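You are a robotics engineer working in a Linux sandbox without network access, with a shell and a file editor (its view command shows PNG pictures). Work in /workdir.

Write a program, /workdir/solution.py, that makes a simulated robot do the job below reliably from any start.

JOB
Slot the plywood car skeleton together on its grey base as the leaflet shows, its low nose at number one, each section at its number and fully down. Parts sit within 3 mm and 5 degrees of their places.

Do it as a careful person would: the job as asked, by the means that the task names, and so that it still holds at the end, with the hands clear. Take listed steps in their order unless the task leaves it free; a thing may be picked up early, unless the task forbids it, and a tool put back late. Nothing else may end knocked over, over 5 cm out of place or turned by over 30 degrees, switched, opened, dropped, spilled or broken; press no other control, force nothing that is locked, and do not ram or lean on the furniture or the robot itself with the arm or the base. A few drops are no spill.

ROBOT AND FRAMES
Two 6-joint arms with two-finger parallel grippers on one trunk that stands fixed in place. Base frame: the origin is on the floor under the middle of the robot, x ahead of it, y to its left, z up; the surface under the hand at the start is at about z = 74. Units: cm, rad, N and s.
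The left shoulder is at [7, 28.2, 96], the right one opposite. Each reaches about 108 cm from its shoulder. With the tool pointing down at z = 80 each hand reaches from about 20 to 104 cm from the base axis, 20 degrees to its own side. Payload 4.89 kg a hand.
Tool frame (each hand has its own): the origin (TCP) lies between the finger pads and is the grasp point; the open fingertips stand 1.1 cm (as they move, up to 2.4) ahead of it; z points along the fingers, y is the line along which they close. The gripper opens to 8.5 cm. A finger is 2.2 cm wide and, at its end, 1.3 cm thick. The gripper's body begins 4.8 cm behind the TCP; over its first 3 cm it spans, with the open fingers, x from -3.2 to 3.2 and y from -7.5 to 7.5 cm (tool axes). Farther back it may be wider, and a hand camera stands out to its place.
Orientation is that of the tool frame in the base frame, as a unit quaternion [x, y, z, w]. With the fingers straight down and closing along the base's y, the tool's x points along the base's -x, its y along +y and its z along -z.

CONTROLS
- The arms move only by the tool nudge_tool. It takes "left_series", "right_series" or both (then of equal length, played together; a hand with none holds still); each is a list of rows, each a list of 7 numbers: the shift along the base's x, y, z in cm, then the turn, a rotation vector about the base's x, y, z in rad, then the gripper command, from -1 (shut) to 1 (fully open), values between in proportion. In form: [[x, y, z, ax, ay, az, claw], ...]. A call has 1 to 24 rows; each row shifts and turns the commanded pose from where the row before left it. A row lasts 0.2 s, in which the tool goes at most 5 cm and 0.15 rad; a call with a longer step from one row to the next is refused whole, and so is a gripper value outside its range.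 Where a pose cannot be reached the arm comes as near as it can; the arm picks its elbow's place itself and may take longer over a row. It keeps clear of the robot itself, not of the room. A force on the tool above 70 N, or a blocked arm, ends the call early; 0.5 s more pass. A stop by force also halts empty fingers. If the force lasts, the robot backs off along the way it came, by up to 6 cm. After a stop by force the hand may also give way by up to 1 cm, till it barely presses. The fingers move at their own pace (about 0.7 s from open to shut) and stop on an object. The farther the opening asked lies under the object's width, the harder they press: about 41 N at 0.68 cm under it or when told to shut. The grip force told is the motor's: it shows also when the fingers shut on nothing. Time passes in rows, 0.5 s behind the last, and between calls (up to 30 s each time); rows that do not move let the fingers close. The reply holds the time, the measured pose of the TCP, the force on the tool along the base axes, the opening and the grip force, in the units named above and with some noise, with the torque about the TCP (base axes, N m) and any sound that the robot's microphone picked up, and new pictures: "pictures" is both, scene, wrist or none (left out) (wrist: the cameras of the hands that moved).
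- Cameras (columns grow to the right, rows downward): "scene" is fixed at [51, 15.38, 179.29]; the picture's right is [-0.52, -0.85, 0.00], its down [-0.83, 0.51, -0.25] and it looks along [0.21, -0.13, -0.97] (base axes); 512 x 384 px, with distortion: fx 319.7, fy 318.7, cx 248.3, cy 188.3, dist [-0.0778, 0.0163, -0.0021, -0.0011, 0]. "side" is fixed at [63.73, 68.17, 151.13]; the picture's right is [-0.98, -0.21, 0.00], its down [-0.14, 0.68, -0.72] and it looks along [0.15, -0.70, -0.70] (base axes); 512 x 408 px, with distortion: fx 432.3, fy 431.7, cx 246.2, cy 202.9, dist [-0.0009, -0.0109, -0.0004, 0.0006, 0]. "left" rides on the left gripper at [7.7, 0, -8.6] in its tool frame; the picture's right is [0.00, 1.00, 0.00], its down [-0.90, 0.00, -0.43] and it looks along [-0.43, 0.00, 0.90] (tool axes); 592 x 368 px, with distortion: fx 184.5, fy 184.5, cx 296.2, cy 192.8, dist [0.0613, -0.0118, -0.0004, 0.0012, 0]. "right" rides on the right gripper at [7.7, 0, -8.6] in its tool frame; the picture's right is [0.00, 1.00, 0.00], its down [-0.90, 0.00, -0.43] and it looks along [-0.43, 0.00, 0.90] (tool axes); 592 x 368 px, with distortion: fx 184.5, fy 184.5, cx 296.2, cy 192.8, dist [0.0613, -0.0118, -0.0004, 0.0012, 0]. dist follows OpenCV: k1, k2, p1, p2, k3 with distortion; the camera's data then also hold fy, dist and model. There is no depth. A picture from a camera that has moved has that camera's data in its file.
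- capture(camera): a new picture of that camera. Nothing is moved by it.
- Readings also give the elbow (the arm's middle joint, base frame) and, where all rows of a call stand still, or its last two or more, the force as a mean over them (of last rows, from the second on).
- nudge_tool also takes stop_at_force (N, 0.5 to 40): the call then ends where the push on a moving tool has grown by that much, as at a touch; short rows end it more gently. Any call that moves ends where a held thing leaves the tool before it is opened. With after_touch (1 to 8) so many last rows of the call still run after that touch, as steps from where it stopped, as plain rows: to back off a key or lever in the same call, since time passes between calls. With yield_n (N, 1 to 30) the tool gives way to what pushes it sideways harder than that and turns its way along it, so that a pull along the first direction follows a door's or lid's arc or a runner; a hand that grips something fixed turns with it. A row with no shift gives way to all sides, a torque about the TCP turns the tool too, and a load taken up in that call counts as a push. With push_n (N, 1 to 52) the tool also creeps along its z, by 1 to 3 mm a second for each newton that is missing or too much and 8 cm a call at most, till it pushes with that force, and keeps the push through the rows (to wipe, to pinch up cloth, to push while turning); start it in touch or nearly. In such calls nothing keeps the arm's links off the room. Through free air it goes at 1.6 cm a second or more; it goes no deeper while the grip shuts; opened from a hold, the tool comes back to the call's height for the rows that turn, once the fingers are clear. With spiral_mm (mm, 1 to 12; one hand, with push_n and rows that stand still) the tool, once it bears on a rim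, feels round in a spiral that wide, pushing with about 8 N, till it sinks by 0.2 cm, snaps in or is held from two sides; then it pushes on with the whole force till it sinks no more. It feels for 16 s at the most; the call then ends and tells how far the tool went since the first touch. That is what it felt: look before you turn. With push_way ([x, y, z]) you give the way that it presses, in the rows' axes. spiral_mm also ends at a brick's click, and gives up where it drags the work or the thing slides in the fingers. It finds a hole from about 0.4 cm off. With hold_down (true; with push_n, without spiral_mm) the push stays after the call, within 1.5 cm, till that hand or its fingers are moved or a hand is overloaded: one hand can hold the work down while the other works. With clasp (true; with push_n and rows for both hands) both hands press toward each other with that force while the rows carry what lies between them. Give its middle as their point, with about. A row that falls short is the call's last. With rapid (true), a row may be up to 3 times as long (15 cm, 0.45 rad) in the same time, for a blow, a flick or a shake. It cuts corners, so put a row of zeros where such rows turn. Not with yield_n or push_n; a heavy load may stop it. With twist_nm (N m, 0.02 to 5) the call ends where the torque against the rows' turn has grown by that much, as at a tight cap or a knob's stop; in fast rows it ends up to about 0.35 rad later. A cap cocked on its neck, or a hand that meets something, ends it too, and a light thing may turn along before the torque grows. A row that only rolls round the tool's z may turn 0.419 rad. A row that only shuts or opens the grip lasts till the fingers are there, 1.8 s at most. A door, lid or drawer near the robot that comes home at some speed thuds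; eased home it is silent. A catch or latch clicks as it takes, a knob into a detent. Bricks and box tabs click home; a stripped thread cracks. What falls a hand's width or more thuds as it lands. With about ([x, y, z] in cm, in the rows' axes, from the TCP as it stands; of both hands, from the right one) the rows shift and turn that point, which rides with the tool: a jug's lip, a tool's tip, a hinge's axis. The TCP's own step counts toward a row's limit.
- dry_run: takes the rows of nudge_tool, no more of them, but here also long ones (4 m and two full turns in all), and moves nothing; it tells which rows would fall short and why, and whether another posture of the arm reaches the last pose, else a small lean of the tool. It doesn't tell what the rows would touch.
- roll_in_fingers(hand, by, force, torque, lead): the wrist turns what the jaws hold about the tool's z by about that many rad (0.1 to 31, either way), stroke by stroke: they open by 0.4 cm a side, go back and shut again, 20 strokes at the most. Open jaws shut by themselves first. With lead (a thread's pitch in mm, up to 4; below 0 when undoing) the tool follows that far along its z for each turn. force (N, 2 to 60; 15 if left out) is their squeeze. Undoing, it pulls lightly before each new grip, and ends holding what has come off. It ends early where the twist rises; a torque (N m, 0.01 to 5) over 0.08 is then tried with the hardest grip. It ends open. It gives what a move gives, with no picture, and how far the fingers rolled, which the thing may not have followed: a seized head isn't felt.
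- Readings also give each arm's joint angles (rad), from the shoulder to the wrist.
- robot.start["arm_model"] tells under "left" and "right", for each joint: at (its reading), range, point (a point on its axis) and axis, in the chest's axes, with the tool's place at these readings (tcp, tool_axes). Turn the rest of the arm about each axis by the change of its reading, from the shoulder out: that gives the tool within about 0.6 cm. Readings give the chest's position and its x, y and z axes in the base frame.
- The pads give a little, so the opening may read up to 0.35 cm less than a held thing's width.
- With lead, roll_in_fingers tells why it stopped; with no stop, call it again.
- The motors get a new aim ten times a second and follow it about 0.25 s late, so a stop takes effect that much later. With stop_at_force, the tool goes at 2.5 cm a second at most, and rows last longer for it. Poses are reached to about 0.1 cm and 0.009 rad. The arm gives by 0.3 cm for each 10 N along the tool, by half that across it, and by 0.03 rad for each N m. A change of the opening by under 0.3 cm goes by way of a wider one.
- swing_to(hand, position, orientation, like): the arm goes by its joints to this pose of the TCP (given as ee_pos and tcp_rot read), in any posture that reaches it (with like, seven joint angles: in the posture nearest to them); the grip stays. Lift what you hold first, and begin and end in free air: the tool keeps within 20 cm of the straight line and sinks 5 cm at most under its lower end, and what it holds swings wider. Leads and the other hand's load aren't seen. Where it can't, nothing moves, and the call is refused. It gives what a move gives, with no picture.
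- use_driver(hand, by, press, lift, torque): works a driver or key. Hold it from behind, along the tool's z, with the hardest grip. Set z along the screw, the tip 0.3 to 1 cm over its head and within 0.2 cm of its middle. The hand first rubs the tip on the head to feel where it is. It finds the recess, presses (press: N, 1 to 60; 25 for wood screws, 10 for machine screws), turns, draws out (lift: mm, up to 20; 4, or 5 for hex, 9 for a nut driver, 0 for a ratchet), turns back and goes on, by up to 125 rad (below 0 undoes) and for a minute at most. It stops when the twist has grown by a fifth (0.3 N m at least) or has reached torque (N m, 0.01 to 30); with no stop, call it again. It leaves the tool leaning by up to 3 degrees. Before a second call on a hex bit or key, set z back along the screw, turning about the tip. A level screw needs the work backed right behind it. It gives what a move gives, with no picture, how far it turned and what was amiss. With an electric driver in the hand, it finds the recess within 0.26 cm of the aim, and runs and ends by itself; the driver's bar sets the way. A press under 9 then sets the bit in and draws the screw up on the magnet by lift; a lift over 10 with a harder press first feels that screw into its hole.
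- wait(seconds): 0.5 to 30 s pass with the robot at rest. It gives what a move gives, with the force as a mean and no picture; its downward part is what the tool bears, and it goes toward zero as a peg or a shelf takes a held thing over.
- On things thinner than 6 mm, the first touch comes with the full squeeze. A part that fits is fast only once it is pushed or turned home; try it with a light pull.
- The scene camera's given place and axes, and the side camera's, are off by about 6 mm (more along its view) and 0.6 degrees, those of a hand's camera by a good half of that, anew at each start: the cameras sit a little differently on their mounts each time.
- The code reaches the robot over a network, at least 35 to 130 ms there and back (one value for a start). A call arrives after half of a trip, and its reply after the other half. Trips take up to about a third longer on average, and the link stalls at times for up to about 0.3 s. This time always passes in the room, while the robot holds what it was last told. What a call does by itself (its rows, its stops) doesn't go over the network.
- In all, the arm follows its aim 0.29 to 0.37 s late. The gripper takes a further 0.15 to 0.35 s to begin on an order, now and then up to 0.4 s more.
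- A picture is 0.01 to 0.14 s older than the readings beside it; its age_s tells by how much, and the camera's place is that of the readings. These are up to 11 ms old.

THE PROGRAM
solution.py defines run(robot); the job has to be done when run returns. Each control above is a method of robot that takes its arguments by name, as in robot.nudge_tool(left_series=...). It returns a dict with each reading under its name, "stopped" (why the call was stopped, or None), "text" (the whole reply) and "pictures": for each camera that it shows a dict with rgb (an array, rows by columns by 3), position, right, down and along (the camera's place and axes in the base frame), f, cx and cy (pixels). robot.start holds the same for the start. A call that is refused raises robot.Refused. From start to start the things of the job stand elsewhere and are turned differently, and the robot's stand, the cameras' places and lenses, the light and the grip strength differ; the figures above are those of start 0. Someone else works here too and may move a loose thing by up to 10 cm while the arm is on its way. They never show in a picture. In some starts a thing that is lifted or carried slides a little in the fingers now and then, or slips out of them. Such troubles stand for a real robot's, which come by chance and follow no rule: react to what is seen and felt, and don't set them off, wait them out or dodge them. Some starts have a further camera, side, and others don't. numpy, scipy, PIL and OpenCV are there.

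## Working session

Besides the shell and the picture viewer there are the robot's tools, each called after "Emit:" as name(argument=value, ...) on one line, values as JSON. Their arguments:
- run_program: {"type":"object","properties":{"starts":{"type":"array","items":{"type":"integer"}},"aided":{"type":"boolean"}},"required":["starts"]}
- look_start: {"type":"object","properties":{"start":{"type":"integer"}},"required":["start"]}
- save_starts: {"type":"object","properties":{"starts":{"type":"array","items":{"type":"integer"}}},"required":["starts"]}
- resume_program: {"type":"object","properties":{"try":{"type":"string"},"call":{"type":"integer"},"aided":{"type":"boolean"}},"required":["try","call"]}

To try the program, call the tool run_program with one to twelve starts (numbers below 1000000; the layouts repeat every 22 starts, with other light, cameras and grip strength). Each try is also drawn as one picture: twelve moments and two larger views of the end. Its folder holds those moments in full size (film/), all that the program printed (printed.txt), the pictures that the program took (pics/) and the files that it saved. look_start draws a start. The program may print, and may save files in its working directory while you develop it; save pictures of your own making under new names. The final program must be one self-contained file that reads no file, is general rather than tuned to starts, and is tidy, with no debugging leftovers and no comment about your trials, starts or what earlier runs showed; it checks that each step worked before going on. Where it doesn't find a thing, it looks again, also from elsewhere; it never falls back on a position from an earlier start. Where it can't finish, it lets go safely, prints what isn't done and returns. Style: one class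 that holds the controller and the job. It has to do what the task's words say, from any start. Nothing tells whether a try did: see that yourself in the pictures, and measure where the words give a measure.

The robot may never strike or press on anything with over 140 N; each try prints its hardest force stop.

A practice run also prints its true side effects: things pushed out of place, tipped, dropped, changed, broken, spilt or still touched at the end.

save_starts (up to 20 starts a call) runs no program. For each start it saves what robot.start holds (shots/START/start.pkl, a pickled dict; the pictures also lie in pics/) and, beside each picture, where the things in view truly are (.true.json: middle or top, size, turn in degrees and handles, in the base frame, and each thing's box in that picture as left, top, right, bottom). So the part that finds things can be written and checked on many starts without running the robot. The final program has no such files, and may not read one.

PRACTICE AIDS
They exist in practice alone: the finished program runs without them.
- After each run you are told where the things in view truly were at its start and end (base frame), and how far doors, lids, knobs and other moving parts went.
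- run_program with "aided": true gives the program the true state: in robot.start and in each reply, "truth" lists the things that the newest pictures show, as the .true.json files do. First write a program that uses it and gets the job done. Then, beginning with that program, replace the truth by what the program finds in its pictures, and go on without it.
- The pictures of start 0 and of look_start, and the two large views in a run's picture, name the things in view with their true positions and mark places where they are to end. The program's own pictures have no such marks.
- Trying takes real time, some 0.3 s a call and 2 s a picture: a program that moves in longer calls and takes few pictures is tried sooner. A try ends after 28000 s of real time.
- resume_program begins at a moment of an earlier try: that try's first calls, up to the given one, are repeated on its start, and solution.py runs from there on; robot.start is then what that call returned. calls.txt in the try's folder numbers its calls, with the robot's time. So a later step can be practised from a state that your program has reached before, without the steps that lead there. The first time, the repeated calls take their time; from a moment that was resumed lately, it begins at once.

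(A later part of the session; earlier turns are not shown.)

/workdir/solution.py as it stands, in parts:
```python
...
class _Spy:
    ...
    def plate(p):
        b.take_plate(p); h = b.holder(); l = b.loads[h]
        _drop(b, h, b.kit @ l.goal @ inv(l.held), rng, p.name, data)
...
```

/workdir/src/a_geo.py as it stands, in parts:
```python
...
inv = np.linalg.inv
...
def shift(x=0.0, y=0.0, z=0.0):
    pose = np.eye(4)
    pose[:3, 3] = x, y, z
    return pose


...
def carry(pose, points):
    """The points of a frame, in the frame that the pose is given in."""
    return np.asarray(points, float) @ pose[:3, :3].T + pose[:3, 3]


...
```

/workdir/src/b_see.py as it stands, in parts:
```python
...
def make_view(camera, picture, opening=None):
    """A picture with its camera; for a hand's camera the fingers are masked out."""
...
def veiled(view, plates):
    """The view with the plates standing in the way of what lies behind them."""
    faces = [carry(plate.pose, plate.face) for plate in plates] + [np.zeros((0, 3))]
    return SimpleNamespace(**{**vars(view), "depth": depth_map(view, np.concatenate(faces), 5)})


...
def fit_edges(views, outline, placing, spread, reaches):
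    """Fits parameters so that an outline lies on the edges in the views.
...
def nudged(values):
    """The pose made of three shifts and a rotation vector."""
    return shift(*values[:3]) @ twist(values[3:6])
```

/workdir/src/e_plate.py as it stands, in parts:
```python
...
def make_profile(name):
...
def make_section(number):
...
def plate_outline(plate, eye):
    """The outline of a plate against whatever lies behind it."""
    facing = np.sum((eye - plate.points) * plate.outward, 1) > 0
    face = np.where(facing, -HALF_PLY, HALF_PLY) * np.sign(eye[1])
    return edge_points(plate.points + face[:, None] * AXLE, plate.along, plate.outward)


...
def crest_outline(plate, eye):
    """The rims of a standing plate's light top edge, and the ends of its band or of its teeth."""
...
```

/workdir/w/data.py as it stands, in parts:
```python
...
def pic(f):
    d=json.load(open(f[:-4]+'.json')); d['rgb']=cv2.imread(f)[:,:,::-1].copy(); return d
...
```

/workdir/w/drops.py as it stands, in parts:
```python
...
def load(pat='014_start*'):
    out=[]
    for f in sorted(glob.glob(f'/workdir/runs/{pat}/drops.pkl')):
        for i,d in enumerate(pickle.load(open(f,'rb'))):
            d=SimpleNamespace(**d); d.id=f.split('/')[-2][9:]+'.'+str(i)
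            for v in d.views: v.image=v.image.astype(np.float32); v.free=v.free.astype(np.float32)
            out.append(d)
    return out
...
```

```bash
cd /workdir && cat src/z_dev.py src/zz_drops.txt w/env.py w/drops.py w/t_lost.py w/t_lost2.py w/t_arm.py
```

```text
# ---- dev logging
import time as _time, traceback as _tb, json as _json
np.set_printoptions(precision=2, suppress=True, linewidth=200)
_LOG = []; _B = [None]; _N = [0]
def _log(*a):
    _LOG.append(' '.join(str(x) for x in a))
    with open('log.txt', 'a') as f: f.write(_LOG[-1] + '\n')
def _k(P):
    Q = inv(_B[0].kit) @ P
    return f'{Q[:3,3]} x{Q[:3,0].round(3).tolist()} y{Q[:3,1].round(3).tolist()}'
class _Spy:
    def __init__(s, robot): s.r = robot; s.start = robot.start; s.Refused = robot.Refused
    def __getattr__(s, name):
        f = getattr(s.r, name)
        def g(**k):
            _N[0] += 1
            r = f(**k)
            if name == 'capture':
                _log(f'#{_N[0]} capture {k["camera"]}')
                if 'truth' in r: s.truth = r['truth']
                return r
            hs = [h for h in HANDS if h + '_series' in k] or [k.get('hand', 'left')]
            h = hs[0]; rows = np.array(k.get(h + '_series', [[0] * 7]))
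            ex = [l[:170] for l in r['text'].split('\n') if not l.startswith(('left_', 'right_', 'chest', 'time', 'truth')) and 'joints allow' not in l]
            o = {a: b for a, b in k.items() if 'series' not in a}
            if h + '_ee_pos' in r:
                _log(f'#{_N[0]} t{r["time"]:.0f} {h[0].upper()} n{len(rows)} d{rows[:,:3].sum(0)} r{norm(rows[:,3:6].sum(0)):.3f} g{(rows[-1,6]+1)*4.25:.1f} {o or ""} -> {carry(inv(_B[0].kit), r[h+"_ee_pos"])} F{r.get(h+"_mean force",r[h+"_wrist_force"])} T{r[h+"_ft_torque"]} o{r[h+"_opening"]}', *ex)
            else: _log(f'#{_N[0]} {name}', r['text'][:300])
            return r
        return g
_OV = [0]
def _overlay(views, outline, frames, tag):
    for v, fr in list(zip(views, frames))[:1]:
        e = outline(inv(fr)[:3, 3]); p = pixels(v, carry(fr, e[:, 0]))
        if not np.isfinite(p).all(): continue
        H, W = v.image.shape[:2]
        lo = np.clip(p.min(0) - 25, 0, (W - 40, H - 40)).astype(int); hi = np.maximum(np.clip(p.max(0) + 25, 0, (W, H)).astype(int), lo + 40)
        z = max(1, min(5, int(900 / (hi - lo).max())))
        im = cv2.resize(v.image[lo[1]:hi[1], lo[0]:hi[0]].astype(np.uint8), None, fx=z, fy=z, interpolation=cv2.INTER_CUBIC)
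        for q in (p - lo + 0.5) * z - 0.5: cv2.circle(im, tuple(int(round(c)) for c in q), 1, (255, 0, 255), -1)
        _OV[0] += 1
        cv2.imwrite(f'ov_{_N[0]:03d}_{_OV[0]}_{tag}.jpg', im[:, :, ::-1])
def _wrapfit(name, outl):
    f = globals()[name]
    def g(views, *a, **k):
        t = _time.process_time(); pose, share = f(views, *a, **k)
        vs = views if isinstance(views, list) else [views]
        guess = [x for x in a if isinstance(x, np.ndarray)][0]; d = inv(guess) @ pose
        nm = getattr(a[0], 'name', '')
        _log(f'   {name} {nm} share {share:.2f} moved {d[:3,3]} {np.degrees(rotvec(d))} at {_k(pose)} ({_time.process_time()-t:.1f}s)')
        if len(vs) == 1: _overlay(vs, lambda eye: outl(a, eye), [inv(v.pose) @ pose for v in vs], name[4:])
        return pose, share
    globals()[name] = g
_wrapfit('fit_facing', lambda a, eye: plate_outline(a[0], eye))
_wrapfit('fit_standing', lambda a, eye: crest_outline(a[0], eye))
_wrapfit('fit_wheel', lambda a, eye: wheel_outline(eye))
def _wrapstep(name):
    f = getattr(SkeletonBuilder, name, None)
    if f is None: return
    def g(self, *a, **k):
        _log('==', name, *[getattr(x, 'name', x) for x in a if not isinstance(x, (list, np.ndarray))])
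        try: return f(self, *a, **k)
        except Exception as e:
            _log('!!', name, repr(e)[:200]); raise
    setattr(SkeletonBuilder, name, g)
for _n in [n for n in vars(SkeletonBuilder) if n.startswith(('place_', 'take_', 'find_', 'check_', 'recover', 'put_', 'insert', 'press', 'right_', 'fetch', 'stand_'))]: _wrapstep(_n)
def _after(b):
    try:
        for h in HANDS:
            if b.opening(h) < 0.1: b.loads[h] = NOTHING; b.set_fingers(h, FULL_OPENING); b.park(h)
        if all(b.opening(h) > 8 for h in HANDS):
            for h in HANDS: b.park(h)
            b.look('scene'); b.look_from('right', WHEEL_LOOKOUTS); b.look_from('left', RACK_LOOKOUTS)
    except Exception: _log(_tb.format_exc())
def _fallen(b, part):
    _log('FALLEN', part.name)
    for h in HANDS: b.park(h)
    b.look('scene')
    for h in HANDS:
        s = SIDE[h]
        b.look_from(h, [((-20, 8 * s, 24), 0, 30), ((-6, 12 * s, 30), 0, 10), ((6, 36 * s, 28), -90 * s, 20)] + ([((-12, 30, 28), 0, 15)] if s > 0 else []))
    _log('TRUTH', _json.dumps(getattr(b.robot, 'truth', None)))
def run(robot):
    _LOG.clear(); _N[0] = 0
    b = _B[0] = SkeletonBuilder(_Spy(robot))
    try: b.build()
    except Exception:
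        _log(_tb.format_exc()); print(_tb.format_exc()[-200:]); _after(b)
    finally:
        _log('kit', b.kit[:3, 3], rotvec(b.kit)[2])
        import pickle; pickle.dump(dict(kit=b.kit, mounts=b.mounts, arms=b.arms, plates=b.profiles + b.sections, seated=b.seated, loose=b.loose), open('state.pkl', 'wb'))
        open('log.txt', 'w').write('\n'.join(_LOG) + '\n')
        print('calls', _N[0], 'time', b.readings['time'], *[l[:110] for l in _LOG if l.startswith(('!! place', 'FALLEN'))][:12], sep=' | ')

# ---- dev: data on dropped parts
import pickle as _pk
def _round(place):
    out = []
    for az, el in ((0, 48), (0, 85), (55, 50), (-55, 50), (105, 55), (-105, 55)):
        a, e = np.radians((az, el))
        out.append((np.add(place, 31 * np.array([-np.cos(a) * np.cos(e), -np.sin(a) * np.cos(e), np.sin(e)])), az, 85 - el))
    return out
def _drop(b, hand, target, rng, tag, data, part=None):
    arm, start = b.arms[hand], b.pose(hand)
    top = b.raised(hand, start)
    way = [within_reach(arm, p) for p in between(arm, start, top, 3.0)]
    n0 = len(way)
    way += [b.raised(hand, p) for p in between(arm, top, b.raised(hand, target), 3.0, 0.14)]
    poses = [start] + way + [way[-1]] * 2
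    steps = [np.append(e[:3, 3] - s[:3, 3], rotvec(e @ inv(s))) for s, e in zip(poses, poses[1:])]
    steps = [st / c for st in steps for c in [int(max(norm(st[:3]) / 4.95, norm(st[3:]) / 0.148)) + 1] for _ in range(c)]
    k = rng.integers(n0 - 2, len(steps) - 2)
    g = (b.opening(hand) + 0.6) / 4.25 - 1
    rows = [list(map(float, st)) + [-1.0 if i < k else float(g)] for i, st in enumerate(steps[:k + 5])]
    for f in range(0, len(rows), 24): b.readings = b.robot.nudge_tool(**{hand + '_series': rows[f:f + 24]})
    place = carry(inv(b.kit), b.pose(hand)[:3, 3]) * (1, 1, 0)
    b.loads[hand] = None; b.gapes[hand] = FULL_OPENING
    for h in HANDS: b.park(h)
    views = [b.look('scene')]
    L = _round(place)
    views += b.look_from('left', [l for l in L if l[1] < 0] + [L[1]]) + b.look_from('right', [l for l in L if l[1] > 0] + [L[0]])
    for v in views: v.image = v.image.astype(np.uint8); v.free = v.free.astype(np.uint8)
    import copy
    data.append(dict(tag=tag, place=place, k=(k, n0, len(steps)), views=views, truth=b.robot.truth, kit=b.kit, arms=b.arms, plates=copy.deepcopy(b.profiles + b.sections), seated=dict(b.seated), loose=list(b.loose)))
    _pk.dump(data, open('drops.pkl', 'wb'))
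def _build(b):
    rng = np.random.default_rng(int(abs(b.readings['left_ee_pos'][0]) * 1000))
    data = []
    b.survey()
    def plate(p):
        b.take_plate(p); h = b.holder(); l = b.loads[h]
        _drop(b, h, b.kit @ l.goal @ inv(l.held), rng, p.name, data)
    u = rng.random()
    if u < 0.7:
        if u < 0.35: plate(b.profiles[0])
        else: b.attempt(b.place_plate, b.profiles[0])
        plate(b.profiles[1])
    else:
        for p in b.profiles: b.attempt(b.place_plate, p)
        for pocket in POCKETS[:2]:
            seat = b.kit @ shift(*pocket, RADIUS) @ LENGTHWISE
            b.take_wheel(seat); h = b.holder()
            _drop(b, h, plan_seating(b.arms[h], b.kit, b.solids(), b.standing(), seat, inv(b.loads[h].held))[1] @ inv(b.loads[h].held), rng, 'wheel', data)
    for i in rng.permutation(7)[:2 if u < 0.7 else 3]:
        try: plate(b.sections[i])
        except Exception as e: _log(_tb.format_exc()); break
SkeletonBuilder.build = _build
import sys,glob,time; sys.path.insert(0,'/workdir/w')
from data import *
for _f in sorted(glob.glob('/workdir/src/[a-y]_*.py')): exec(compile(open(_f).read(),_f,'exec'))
np.set_printoptions(precision=3,suppress=True,linewidth=170)
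def mv(k):
    c=k['cam']; return make_view(c,k['pic'],k['hands'][c][1] if c in HANDS else None)
from data import run
from env import *
import pickle
def load(pat='014_start*'):
    out=[]
    for f in sorted(glob.glob(f'/workdir/runs/{pat}/drops.pkl')):
        for i,d in enumerate(pickle.load(open(f,'rb'))):
            d=SimpleNamespace(**d); d.id=f.split('/')[-2][9:]+'.'+str(i)
            for v in d.views: v.image=v.image.astype(np.float32); v.free=v.free.astype(np.float32)
            out.append(d)
    return out
if __name__=='__main__':
    D=load(); ims=[]
    for d in D:
        v=d.views[-1]; im=np.ascontiguousarray(v.image[::-1,::-1][40:330,96:496]).astype(np.uint8)
        cv2.putText(im,f'{d.id} {d.tag[:13]} {d.k[0]}/{d.k[1]}/{d.k[2]}',(3,280),0,.55,(255,255,0),2); ims.append(im)
    print(len(D))
    save('a.png',sheet([i for i,d in zip(ims,D) if 'prof' in d.tag],4)); save('b.png',sheet([cv2.resize(i,None,fx=.8,fy=.8,interpolation=cv2.INTER_AREA) for i,d in zip(ims,D) if 'prof' not in d.tag],6))
from drops import *
from scipy.ndimage import gaussian_filter
def refresh(d):
    P=[make_profile(d.plates[0].name),make_profile(d.plates[1].name)]+[make_section(n) for n in range(1,8)]
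    for p,q in zip(P,d.plates): p.pose,p.placed=q.pose,q.placed
    d.plates=P
    for v in d.views: v.depth=np.full(v.free.shape,FAR,np.float32)
    d.plate=[p for p in P if p.name==d.tag][0]
def truth_of(d):
    h=d.plate.tops.max()
    T=[t for t in d.truth if t['name'].startswith('plywood')]
    known=[carry(p.pose,(0,0,p.tops.max()/2)) for p in d.plates if p.pose is not None]
    return [t for t in T if all(norm(np.array(t['centre'])-k)>0.8 for k in known)]
if __name__=='__main__':
    D=[d for d in load() if d.tag!='wheel']
    for d in D:
        refresh(d); print(d.id,d.tag,d.place.round(0),[(t['name'][8:12],carry(inv(d.kit),t['centre']).round(1).tolist(),t['yaw'],t['tilt']) for t in truth_of(d)])
    d=D[1]; t=time.time(); v=d.views[-1]; T=edge_tensors(v); print(time.time()-t)
    ims=[v.image,np.repeat(norm(T,axis=2)[...,None]*400,3,2)]
    for i in (1,2,4,8,12,16,17):
        d=D[i]; v=d.views[-1]
        if d.plate.colour is not None: ims.append(np.clip(v.image*0.4+disc_likeness(v,d.plate.colour)[...,None]*400,0,255))
    save('a.png',sheet([i[::-1,::-1] for i in ims],3))
from t_lost import *
D=[d for d in load() if d.tag!='wheel']
sel=sys.argv[1]; out=[]; last=None
def draw(v,plate,pose,tag):
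    p=pixels(v,carry(inv(v.pose)@pose,plate.points)); im=v.image.astype(np.uint8).copy()
    c=np.clip(p.mean(0).astype(int),(150,100),np.array(im.shape[1::-1])-(150,100))
    for q in p: cv2.circle(im,tuple(np.round(q).astype(int).tolist()),0,(255,0,255),-1)
    im=np.ascontiguousarray(im[c[1]-100:c[1]+100,c[0]-150:c[0]+150][::-1,::-1]); cv2.putText(im,tag,(3,14),0,.5,(0,255,255),1); return im
for d in D:
    run_=d.id.split('.')[0]
    if sel!='all' and run_ not in sel.split(','): continue
    refresh(d)
    if run_!=last: found={}
    last=run_
    for p in d.plates:
        if p.name in found: p.pose=found[p.name]
    T=truth_of(d); T=[t for t in T if ('side' in t['name'])==(d.plate.colour is None) and abs(sorted(t['size'])[1]-d.plate.tops.max())<0.25]
    known=[p for p in d.plates if p.pose is not None]
    t=time.time()
    views=[veiled(v,known) for v in d.views]
    cells=cell_grid(carry(d.kit,(-14,-28,-2.8)),carry(d.kit,(34,42,17)))
    loc=carry(inv(d.kit),cells); blocked=loc[...,2]<support(loc)-0.3
    prof=d.plate.colour is None
    guess=d.kit@shift(d.place[0]+4,0 if prof else d.place[1],-2)@LENGTHWISE
    C=search_plate(views,d.plate,known,cells,blocked,guess,(14,2.5,5) if prof else (18,18,8),(1.5,0.06,0.12) if prof else (9,9,9))
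    t1=time.time()-t
    F=[fit_plate(views,d.plate,c) for c in C[:6]]
    sc=[np.sort(f[1])[::-1][:4].mean() for f in F]; b=int(np.argmax(sc)); pose=F[b][0]
    mid=carry(pose,(0,0,d.plate.tops.max()/2)); err=min([norm(mid-t['centre']) for t in T]+[99])
    print(d.id,d.tag[:12],f'{t1:.0f}s {time.time()-t:.0f}s',len(C),'best',b,np.round(sc,2),'err %.2f'%err,'tilt %.0f'%np.degrees(np.arccos(pose[2,2])),F[b][1].round(2),flush=True)
    if err<1.5: found[d.tag]=pose
    out.append(draw(d.views[int(np.argmax(F[b][1][1:]))+1],d.plate,pose,d.id))
save(sys.argv[2],sheet(out,6))
from env import *
import pickle
st=pickle.load(open('/workdir/runs/013_start11/state.pkl','rb'))
arm=st['arms']['right']; print(arm); kit=st['kit']
fs=sorted(glob.glob('/workdir/runs/013_start11/pics/*_right.png'))
print([f[-14:] for f in fs][25:45])
LENS=shift(*CAMERA_PLACE) @ turn("y", -CAMERA_SLANT) @ turn("z", 90)
for f in fs:
    v=make_view('right',pic(f)); T=v.pose@inv(LENS); p=(inv(kit)@T)[:3,3]
    if norm(p-(26.78,-8.5,5.55))<0.5:
        T=shift(z=-2)@T; print(f,T[:3,2])
        ahead=T[:3,2]; wrist=T[:3,3]-arm.tool*ahead-arm.shoulder
        heading=np.arctan2(wrist[1],wrist[0])-np.arcsin(arm.offset/np.hypot(*wrist[:2])); n=np.array([-np.sin(heading),np.cos(heading),0])
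        link=unit(arm.branch*np.cross(n,ahead)); P4=wrist-arm.offset*n-arm.wrist*link+arm.shoulder
        print('W',carry(inv(kit),wrist+arm.shoulder),'P4',carry(inv(kit),P4),posture(arm,T)); break
```

View /workdir/start0/pics/000_side.png

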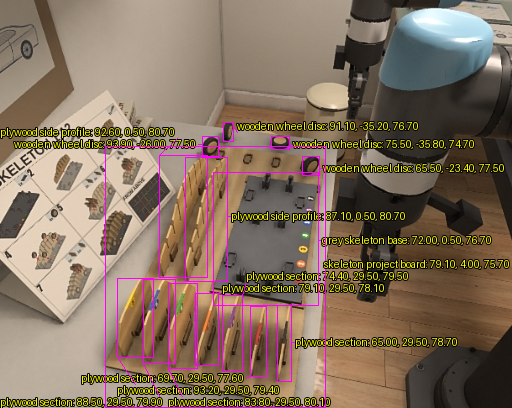

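```bash
cd /workdir && cat w/data.py | head -50; ls runs/ | tr '\n' ' ' | cut -c1-1500; echo; grep -n "capture\|== place" runs/013_start2/log.txt | sed -n 14,60p | cut -c1-80 | tr '\n' ';'; ls runs/013_start2/pics | tail -12
```

```text
import json,glob,cv2,numpy as np,pickle
STARTS=[1,3,8,12,14,18,2,4,6,16]
def pic(f):
    d=json.load(open(f[:-4]+'.json')); d['rgb']=cv2.imread(f)[:,:,::-1].copy(); return d
def run(s,name='007'):
    r=f'/workdir/runs/{name}_start{s}'
    m=json.load(open(r+'/meta.json'))
    fs=sorted(f for f in glob.glob(r+'/pics/*.png') if '/000_' not in f)
    assert len(fs)==len(m['meta'])
    for f,k in zip(fs,m['meta']): k['pic']=pic(f); k['file']=f
    B=[t for t in m['truth'] if t['name'].startswith('grey')][0]['centre']
    return m['meta'],m['truth'],np.array([B[0],B[1],76.])
def save(name,rgb): cv2.imwrite(name,np.ascontiguousarray(np.clip(rgb,0,255).astype(np.uint8)[:,:,::-1]))
def sheet(ims,n):
    h=max(i.shape[0] for i in ims); w=max(i.shape[1] for i in ims)
    ims=[np.pad(i,((0,h-i.shape[0]),(0,w-i.shape[1]),(0,0))) for i in ims]
    while len(ims)%n: ims.append(ims[0]*0)
    return np.vstack([np.hstack(ims[k:k+n]) for k in range(0,len(ims),n)])
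002_start1 003_start0 004_start0 005_start0 006_start0 007_start1 007_start12 007_start14 007_start16 007_start18 007_start2 007_start3 007_start4 007_start6 007_start8 008_start0 009_start0 009_start3 010_start0 010_start3 011_start0 011_start2 011_start4 012_start0 012_start1 012_start3 013_start10 013_start11 013_start12 013_start13 013_start14 013_start2 013_start4 013_start5 013_start6 013_start7 013_start8 013_start9 014_start15 014_start16 014_start17 014_start18 014_start19 014_start22 014_start23 014_start24 014_start25 014_start26 014_start27 014_start28 

31:#30 capture right;33:#32 capture right;35:#34 capture right;37:#36 capture right;66:== place_plate the far side profile;69:#38 capture left;77:#45 capture right;81:#48 capture right;99:#58 capture right;103:#61 capture left;104:#62 capture right;105:== place_plate the near side profile;109:#65 capture left;117:#72 capture right;121:#75 capture right;140:#86 capture right;144:#89 capture left;145:#90 capture right;146:== place_wheel (7.4, 10.5);152:#95 capture left;155:#97 capture left;163:#104 capture left;167:#107 capture left;182:#116 capture left;184:== place_wheel (7.4, -10.5);187:#118 capture right;191:#121 capture right;199:#128 capture right;204:#132 capture right;216:#139 capture right;218:== place_wheel (-5.4, 10.5);224:#144 capture right;227:#146 capture right;233:#151 capture right;238:#155 capture right;250:#162 capture right;252:== place_wheel (-5.4, -10.5);257:#166 capture right;260:#168 capture right;266:#173 capture right;271:#177 capture right;283:#184 capture right;285:== place_plate section 1;288:#186 capture left;298:#195 capture right;302:#198 capture right;308:#203 capture right;367_left.json
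367_left.png
375_right.json
375_right.png
378_right.json
378_right.png
383_right.json
383_right.png
386_left.json
386_left.png
387_right.json
387_right.png
```

```bash
cd /workdir && cat > w/t_seat.py <<'EOF'
from env import *
import pickle,re,os
def cases(pat='013_start*'):
    for r in sorted(glob.glob('/workdir/runs/'+pat)):
        if not os.path.exists(r+'/state.pkl'): continue
        st=pickle.load(open(r+'/state.pkl','rb')); L=open(r+'/log.txt').read().split('\n')
        P=[make_profile(st['plates'][0].name),make_profile(st['plates'][1].name)]+[make_section(n) for n in range(1,8)]
        for p,q in zip(P,st['plates']): p.pose,p.placed=q.pose,q.placed
        name=None
        for i,l in enumerate(L[:-1]):
            if l.startswith('== place_plate'): name=l[15:]
            elif l.startswith('== place_wheel'): name=None
            if name and re.match(r'#\d+ capture',l) and re.match(r'#\d+ capture',L[i+1]):
                vs=[]
                for m,o in ((l,1.1),(L[i+1],8.5)):
                    n,_,c=m.split(); f=f'{r}/pics/{int(n[1:]):03d}_{c}.png'
                    v=make_view(c,pic(f),o); v.pose=v.pose@st['mounts'][c]; vs.append(v)
                k=[p.name for p in P].index(name)
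                yield r[-7:],P[k],P[:k],vs
def both(plate,eye): return np.concatenate([plate_outline(plate,eye),crest_outline(plate,eye)])
def fit2(views,plate,guess,outl,slack=0.6,reaches=(0.6,0.4,0.3,0.2,0.2)):
    middle=shift(z=plate.tops.max()/2)
    pose=lambda p: guess@middle@nudged(p)@inv(middle)
    params,sh=fit_edges(views,lambda eye:outl(plate,eye),lambda p,v:inv(v.pose)@pose(p),(slack,slack,slack,.15*slack,.1*slack,.1*slack),reaches)
    return pose(params),sh
if __name__=='__main__':
    R={}
    for r,p,others,vs in cases():
        vs=[veiled(v,others) for v in vs]
        for nm,outl in (('sil',plate_outline),('both',both),('crest',crest_outline)):
            for dz in (0,-0.5):
                pose,sh=fit2(vs,p,shift(z=dz)@p.pose,outl)
                d=carry(inv(p.pose)@pose,p.points[p.crest])-p.points[p.crest]
                R.setdefault((nm,dz,p.name[:9]),[]).append(np.r_[np.abs(d).max(0),sh])
    for k in sorted(R):
        a=np.array(R[k]); print(k,len(a),'med',np.median(a,0).round(2),'worst',a[:,:3].max(0).round(2),a[:,3:].min(0).round(2))
EOF
cd w && time python3 t_seat.py
```

```text
Traceback (most recent call last):
  File "/workdir/w/t_seat.py", line 28, in <module>
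    for r,p,others,vs in cases():
                         ~~~~~^^
  File "/workdir/w/t_seat.py", line 17, in cases
    v=make_view(c,pic(f),o); v.pose=v.pose@st['mounts'][c]; vs.append(v)
                  ~~~^^^
  File "/workdir/w/data.py", line 4, in pic
    d=json.load(open(f[:-4]+'.json')); d['rgb']=cv2.imread(f)[:,:,::-1].copy(); return d
                ~~~~^^^^^^^^^^^^^^^^
FileNotFoundError: [Errno 2] No such file or directory: '/workdir/runs/013_start10/pics/061_left.json'

real	0m2.114s
user	0m0.896s
sys	0m0.345s
```

```bash
cd /workdir && ls runs/013_start10/pics/*.png | sed 's/.*\///' | tr '\n' ' ' | cut -c1-600; echo; grep -o "^#[0-9]* capture.*" runs/013_start10/log.txt | tr '\n' ' ' | cut -c1-700
```

```text
000_left.png 000_right.png 000_scene.png 000_side.png 003_scene.png 006_left.png 008_left.png 011_left.png 013_left.png 016_left.png 018_left.png 021_left.png 025_right.png 027_right.png 030_right.png 032_right.png 035_right.png 037_right.png 039_right.png 042_right.png 044_right.png 047_left.png 056_right.png 061_right.png 072_right.png 075_left.png 076_right.png 081_right.png 090_left.png 094_left.png 104_left.png 107_right.png 108_left.png 113_right.png 116_right.png 122_right.png 125_right.png 133_right.png 137_right.png 139_right.png 147_right.png 152_right.png 161_right.png 165_right.png

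#3 capture scene #5 capture left #7 capture left #9 capture left #11 capture left #13 capture left #15 capture left #17 capture left #20 capture right #22 capture right #24 capture right #26 capture right #28 capture right #30 capture right #32 capture right #34 capture right #36 capture right #38 capture left #45 capture right #49 capture right #58 capture right #61 capture left #62 capture right #66 capture right #73 capture left #76 capture left #85 capture left #88 capture right #89 capture left #93 capture right #95 capture right #100 capture right #103 capture right #110 capture right #113 capture right #115 capture right #122 capture right #126 capture right #135 capture right #138 ca
```

```bash
cd /workdir/w && python3 - <<'EOF'
s=open('t_seat.py').read()
s=s.replace("        name=None\n        for i,l","        name=None; fs=[f for f in sorted(glob.glob(r+'/pics/*.png')) if '/000_' not in f]; F=dict(zip([l for l in L if re.match(r'#\\d+ capture',l)],fs))\n        for i,l")
s=s.replace("""f=f'{r}/pics/{int(n[1:]):03d}_{c}.png'""","f=F[m]; assert c in f")
open('t_seat.py','w').write(s)
EOF
time python3 t_seat.py
```

```text
('both', -0.5, 'section 1') 11 med [0.05 0.09 0.16 0.85 0.57] worst [1.34 0.14 0.33] [0.72 0.39]
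('both', -0.5, 'section 2') 11 med [0.02 0.07 0.12 0.88 0.67] worst [0.32 0.18 0.22] [0.74 0.6 ]
('both', -0.5, 'section 3') 11 med [0.07 0.05 0.05 1.   0.71] worst [0.15 0.14 0.13] [0.89 0.55]
('both', -0.5, 'section 4') 11 med [0.04 0.08 0.06 0.98 0.89] worst [0.11 0.2  0.17] [0.88 0.76]
('both', -0.5, 'section 5') 11 med [0.05 0.05 0.09 1.   0.86] worst [0.1  0.11 0.16] [0.89 0.66]
('both', -0.5, 'section 6') 11 med [0.03 0.05 0.08 0.89 0.7 ] worst [0.1  0.14 0.12] [0.77 0.67]
('both', -0.5, 'section 7') 11 med [0.03 0.06 0.11 0.79 0.68] worst [0.11 0.11 0.14] [0.68 0.59]
('both', -0.5, 'the far s') 11 med [0.04 0.1  0.12 0.82 0.7 ] worst [0.08 0.17 0.22] [0.6  0.65]
('both', -0.5, 'the near ') 11 med [0.05 0.09 0.16 0.79 0.67] worst [0.08 0.47 0.25] [0.58 0.55]
('both', 0, 'section 1') 11 med [0.03 0.09 0.15 0.87 0.55] worst [0.12 0.14 0.23] [0.73 0.39]
('both', 0, 'section 2') 11 med [0.02 0.07 0.13 0.89 0.66] worst [0.08 0.18 0.22] [0.74 0.6 ]
('both', 0, 'section 3') 11 med [0.06 0.05 0.05 1.   0.69] worst [0.15 0.16 0.13] [0.89 0.55]
('both', 0, 'section 4') 11 med [0.04 0.08 0.05 0.98 0.89] worst [0.11 0.2  0.17] [0.88 0.76]
('both', 0, 'section 5') 11 med [0.05 0.05 0.09 1.   0.86] worst [0.11 0.11 0.16] [0.9  0.64]
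('both', 0, 'section 6') 11 med [0.03 0.05 0.08 0.89 0.7 ] worst [0.1  0.14 0.13] [0.78 0.67]
('both', 0, 'section 7') 11 med [0.04 0.07 0.12 0.79 0.66] worst [0.11 0.11 0.17] [0.68 0.63]
('both', 0, 'the far s') 11 med [0.04 0.1  0.12 0.82 0.7 ] worst [0.08 0.17 0.23] [0.6  0.66]
('both', 0, 'the near ') 11 med [0.05 0.09 0.16 0.79 0.67] worst [0.08 0.18 0.25] [0.53 0.65]
('crest', -0.5, 'section 1') 11 med [0.1  0.09 0.18 0.97 0.51] worst [0.16 0.13 0.32] [0.86 0.33]
('crest', -0.5, 'section 2') 11 med [0.05 0.06 0.13 1.   0.48] worst [0.1  0.13 0.19] [0.94 0.42]
('crest', -0.5, 'section 3') 11 med [0.06 0.05 0.05 1.   0.56] worst [0.15 0.14 0.08] [0.88 0.45]
('crest', -0.5, 'section 4') 11 med [0.04 0.06 0.04 1.   1.  ] worst [0.1  0.14 0.18] [0.83 0.44]
('crest', -0.5, 'section 5') 11 med [0.05 0.05 0.08 1.   1.  ] worst [0.1  0.09 0.3 ] [0.85 0.41]
('crest', -0.5, 'section 6') 11 med [0.09 0.06 0.2  1.   0.48] worst [0.19 0.11 0.34] [0.73 0.36]
('crest', -0.5, 'section 7') 11 med [0.04 0.05 0.15 0.65 0.54] worst [0.12 0.19 0.22] [0.52 0.5 ]
('crest', -0.5, 'the far s') 11 med [0.04 0.1  0.09 0.95 0.48] worst [0.09 0.19 0.23] [0.93 0.39]
('crest', -0.5, 'the near ') 11 med [0.04 0.11 0.12 0.87 0.5 ] worst [0.14 0.94 0.24] [0.44 0.21]
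('crest', 0, 'section 1') 11 med [0.08 0.09 0.21 1.   0.51] worst [0.11 0.12 0.26] [0.91 0.32]
('crest', 0, 'section 2') 11 med [0.04 0.06 0.11 1.   0.47] worst [0.11 0.14 0.18] [0.97 0.34]
('crest', 0, 'section 3') 11 med [0.06 0.05 0.05 1.   0.56] worst [0.15 0.12 0.09] [0.95 0.45]
('crest', 0, 'section 4') 11 med [0.04 0.06 0.06 1.   1.  ] worst [0.07 0.14 0.1 ] [0.83 0.5 ]
('crest', 0, 'section 5') 11 med [0.03 0.04 0.07 1.   1.  ] worst [0.1  0.09 0.23] [0.92 0.38]
('crest', 0, 'section 6') 11 med [0.08 0.05 0.2  1.   0.46] worst [0.12 0.11 0.24] [0.73 0.35]
('crest', 0, 'section 7') 11 med [0.02 0.05 0.14 0.68 0.54] worst [0.13 0.19 0.21] [0.53 0.46]
('crest', 0, 'the far s') 11 med [0.04 0.1  0.1  0.95 0.46] worst [0.09 0.22 0.24] [0.92 0.42]
('crest', 0, 'the near ') 11 med [0.05 0.09 0.07 0.87 0.5 ] worst [0.13 0.29 0.13] [0.47 0.38]
('sil', -0.5, 'section 1') 11 med [1.34 0.09 0.21 0.8  0.61] worst [1.42 0.15 0.39] [0.71 0.43]
('sil', -0.5, 'section 2') 11 med [0.05 0.07 0.13 0.82 0.83] worst [0.11 0.18 0.19] [0.8 0.7]
('sil', -0.5, 'section 3') 11 med [0.08 0.05 0.12 1.   0.8 ] worst [0.19 0.14 0.19] [0.98 0.7 ]
('sil', -0.5, 'section 4') 11 med [0.07 0.08 0.07 1.   0.92] worst [0.12 0.21 0.16] [0.97 0.74]
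('sil', -0.5, 'section 5') 11 med [0.06 0.06 0.1  1.   0.84] worst [0.13 0.12 0.15] [0.98 0.74]
('sil', -0.5, 'section 6') 11 med [0.03 0.06 0.06 0.84 0.79] worst [0.17 0.4  0.22] [0.61 0.71]
('sil', -0.5, 'section 7') 11 med [0.03 0.06 0.11 0.92 0.82] worst [0.14 0.11 0.21] [0.78 0.7 ]
('sil', -0.5, 'the far s') 11 med [0.05 0.16 0.14 0.71 0.69] worst [0.12 0.42 0.27] [0.33 0.53]
('sil', -0.5, 'the near ') 11 med [0.05 0.09 0.17 0.71 0.65] worst [0.2  0.45 0.47] [0.27 0.58]
('sil', 0, 'section 1') 11 med [1.31 0.1  0.13 0.79 0.6 ] worst [1.43 0.18 0.34] [0.68 0.49]
('sil', 0, 'section 2') 11 med [0.04 0.07 0.14 0.82 0.82] worst [0.33 0.18 0.19] [0.8  0.72]
('sil', 0, 'section 3') 11 med [0.08 0.05 0.1  1.   0.79] worst [0.18 0.13 0.18] [0.98 0.68]
('sil', 0, 'section 4') 11 med [0.07 0.08 0.07 1.   0.92] worst [0.12 0.21 0.15] [0.93 0.75]
('sil', 0, 'section 5') 11 med [0.07 0.06 0.09 1.   0.86] worst [0.12 0.12 0.15] [0.98 0.74]
('sil', 0, 'section 6') 11 med [0.03 0.05 0.06 0.84 0.79] worst [0.18 0.4  0.22] [0.59 0.73]
('sil', 0, 'section 7') 11 med [0.04 0.07 0.13 0.89 0.81] worst [0.2  0.36 0.39] [0.44 0.7 ]
('sil', 0, 'the far s') 11 med [0.05 0.11 0.15 0.78 0.71] worst [0.12 0.35 0.27] [0.47 0.58]
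('sil', 0, 'the near ') 11 med [0.05 0.1  0.16 0.77 0.69] worst [0.12 0.38 0.35] [0.49 0.6 ]
real	0m40.426s
user	0m36.119s
sys	0m0.456s
```

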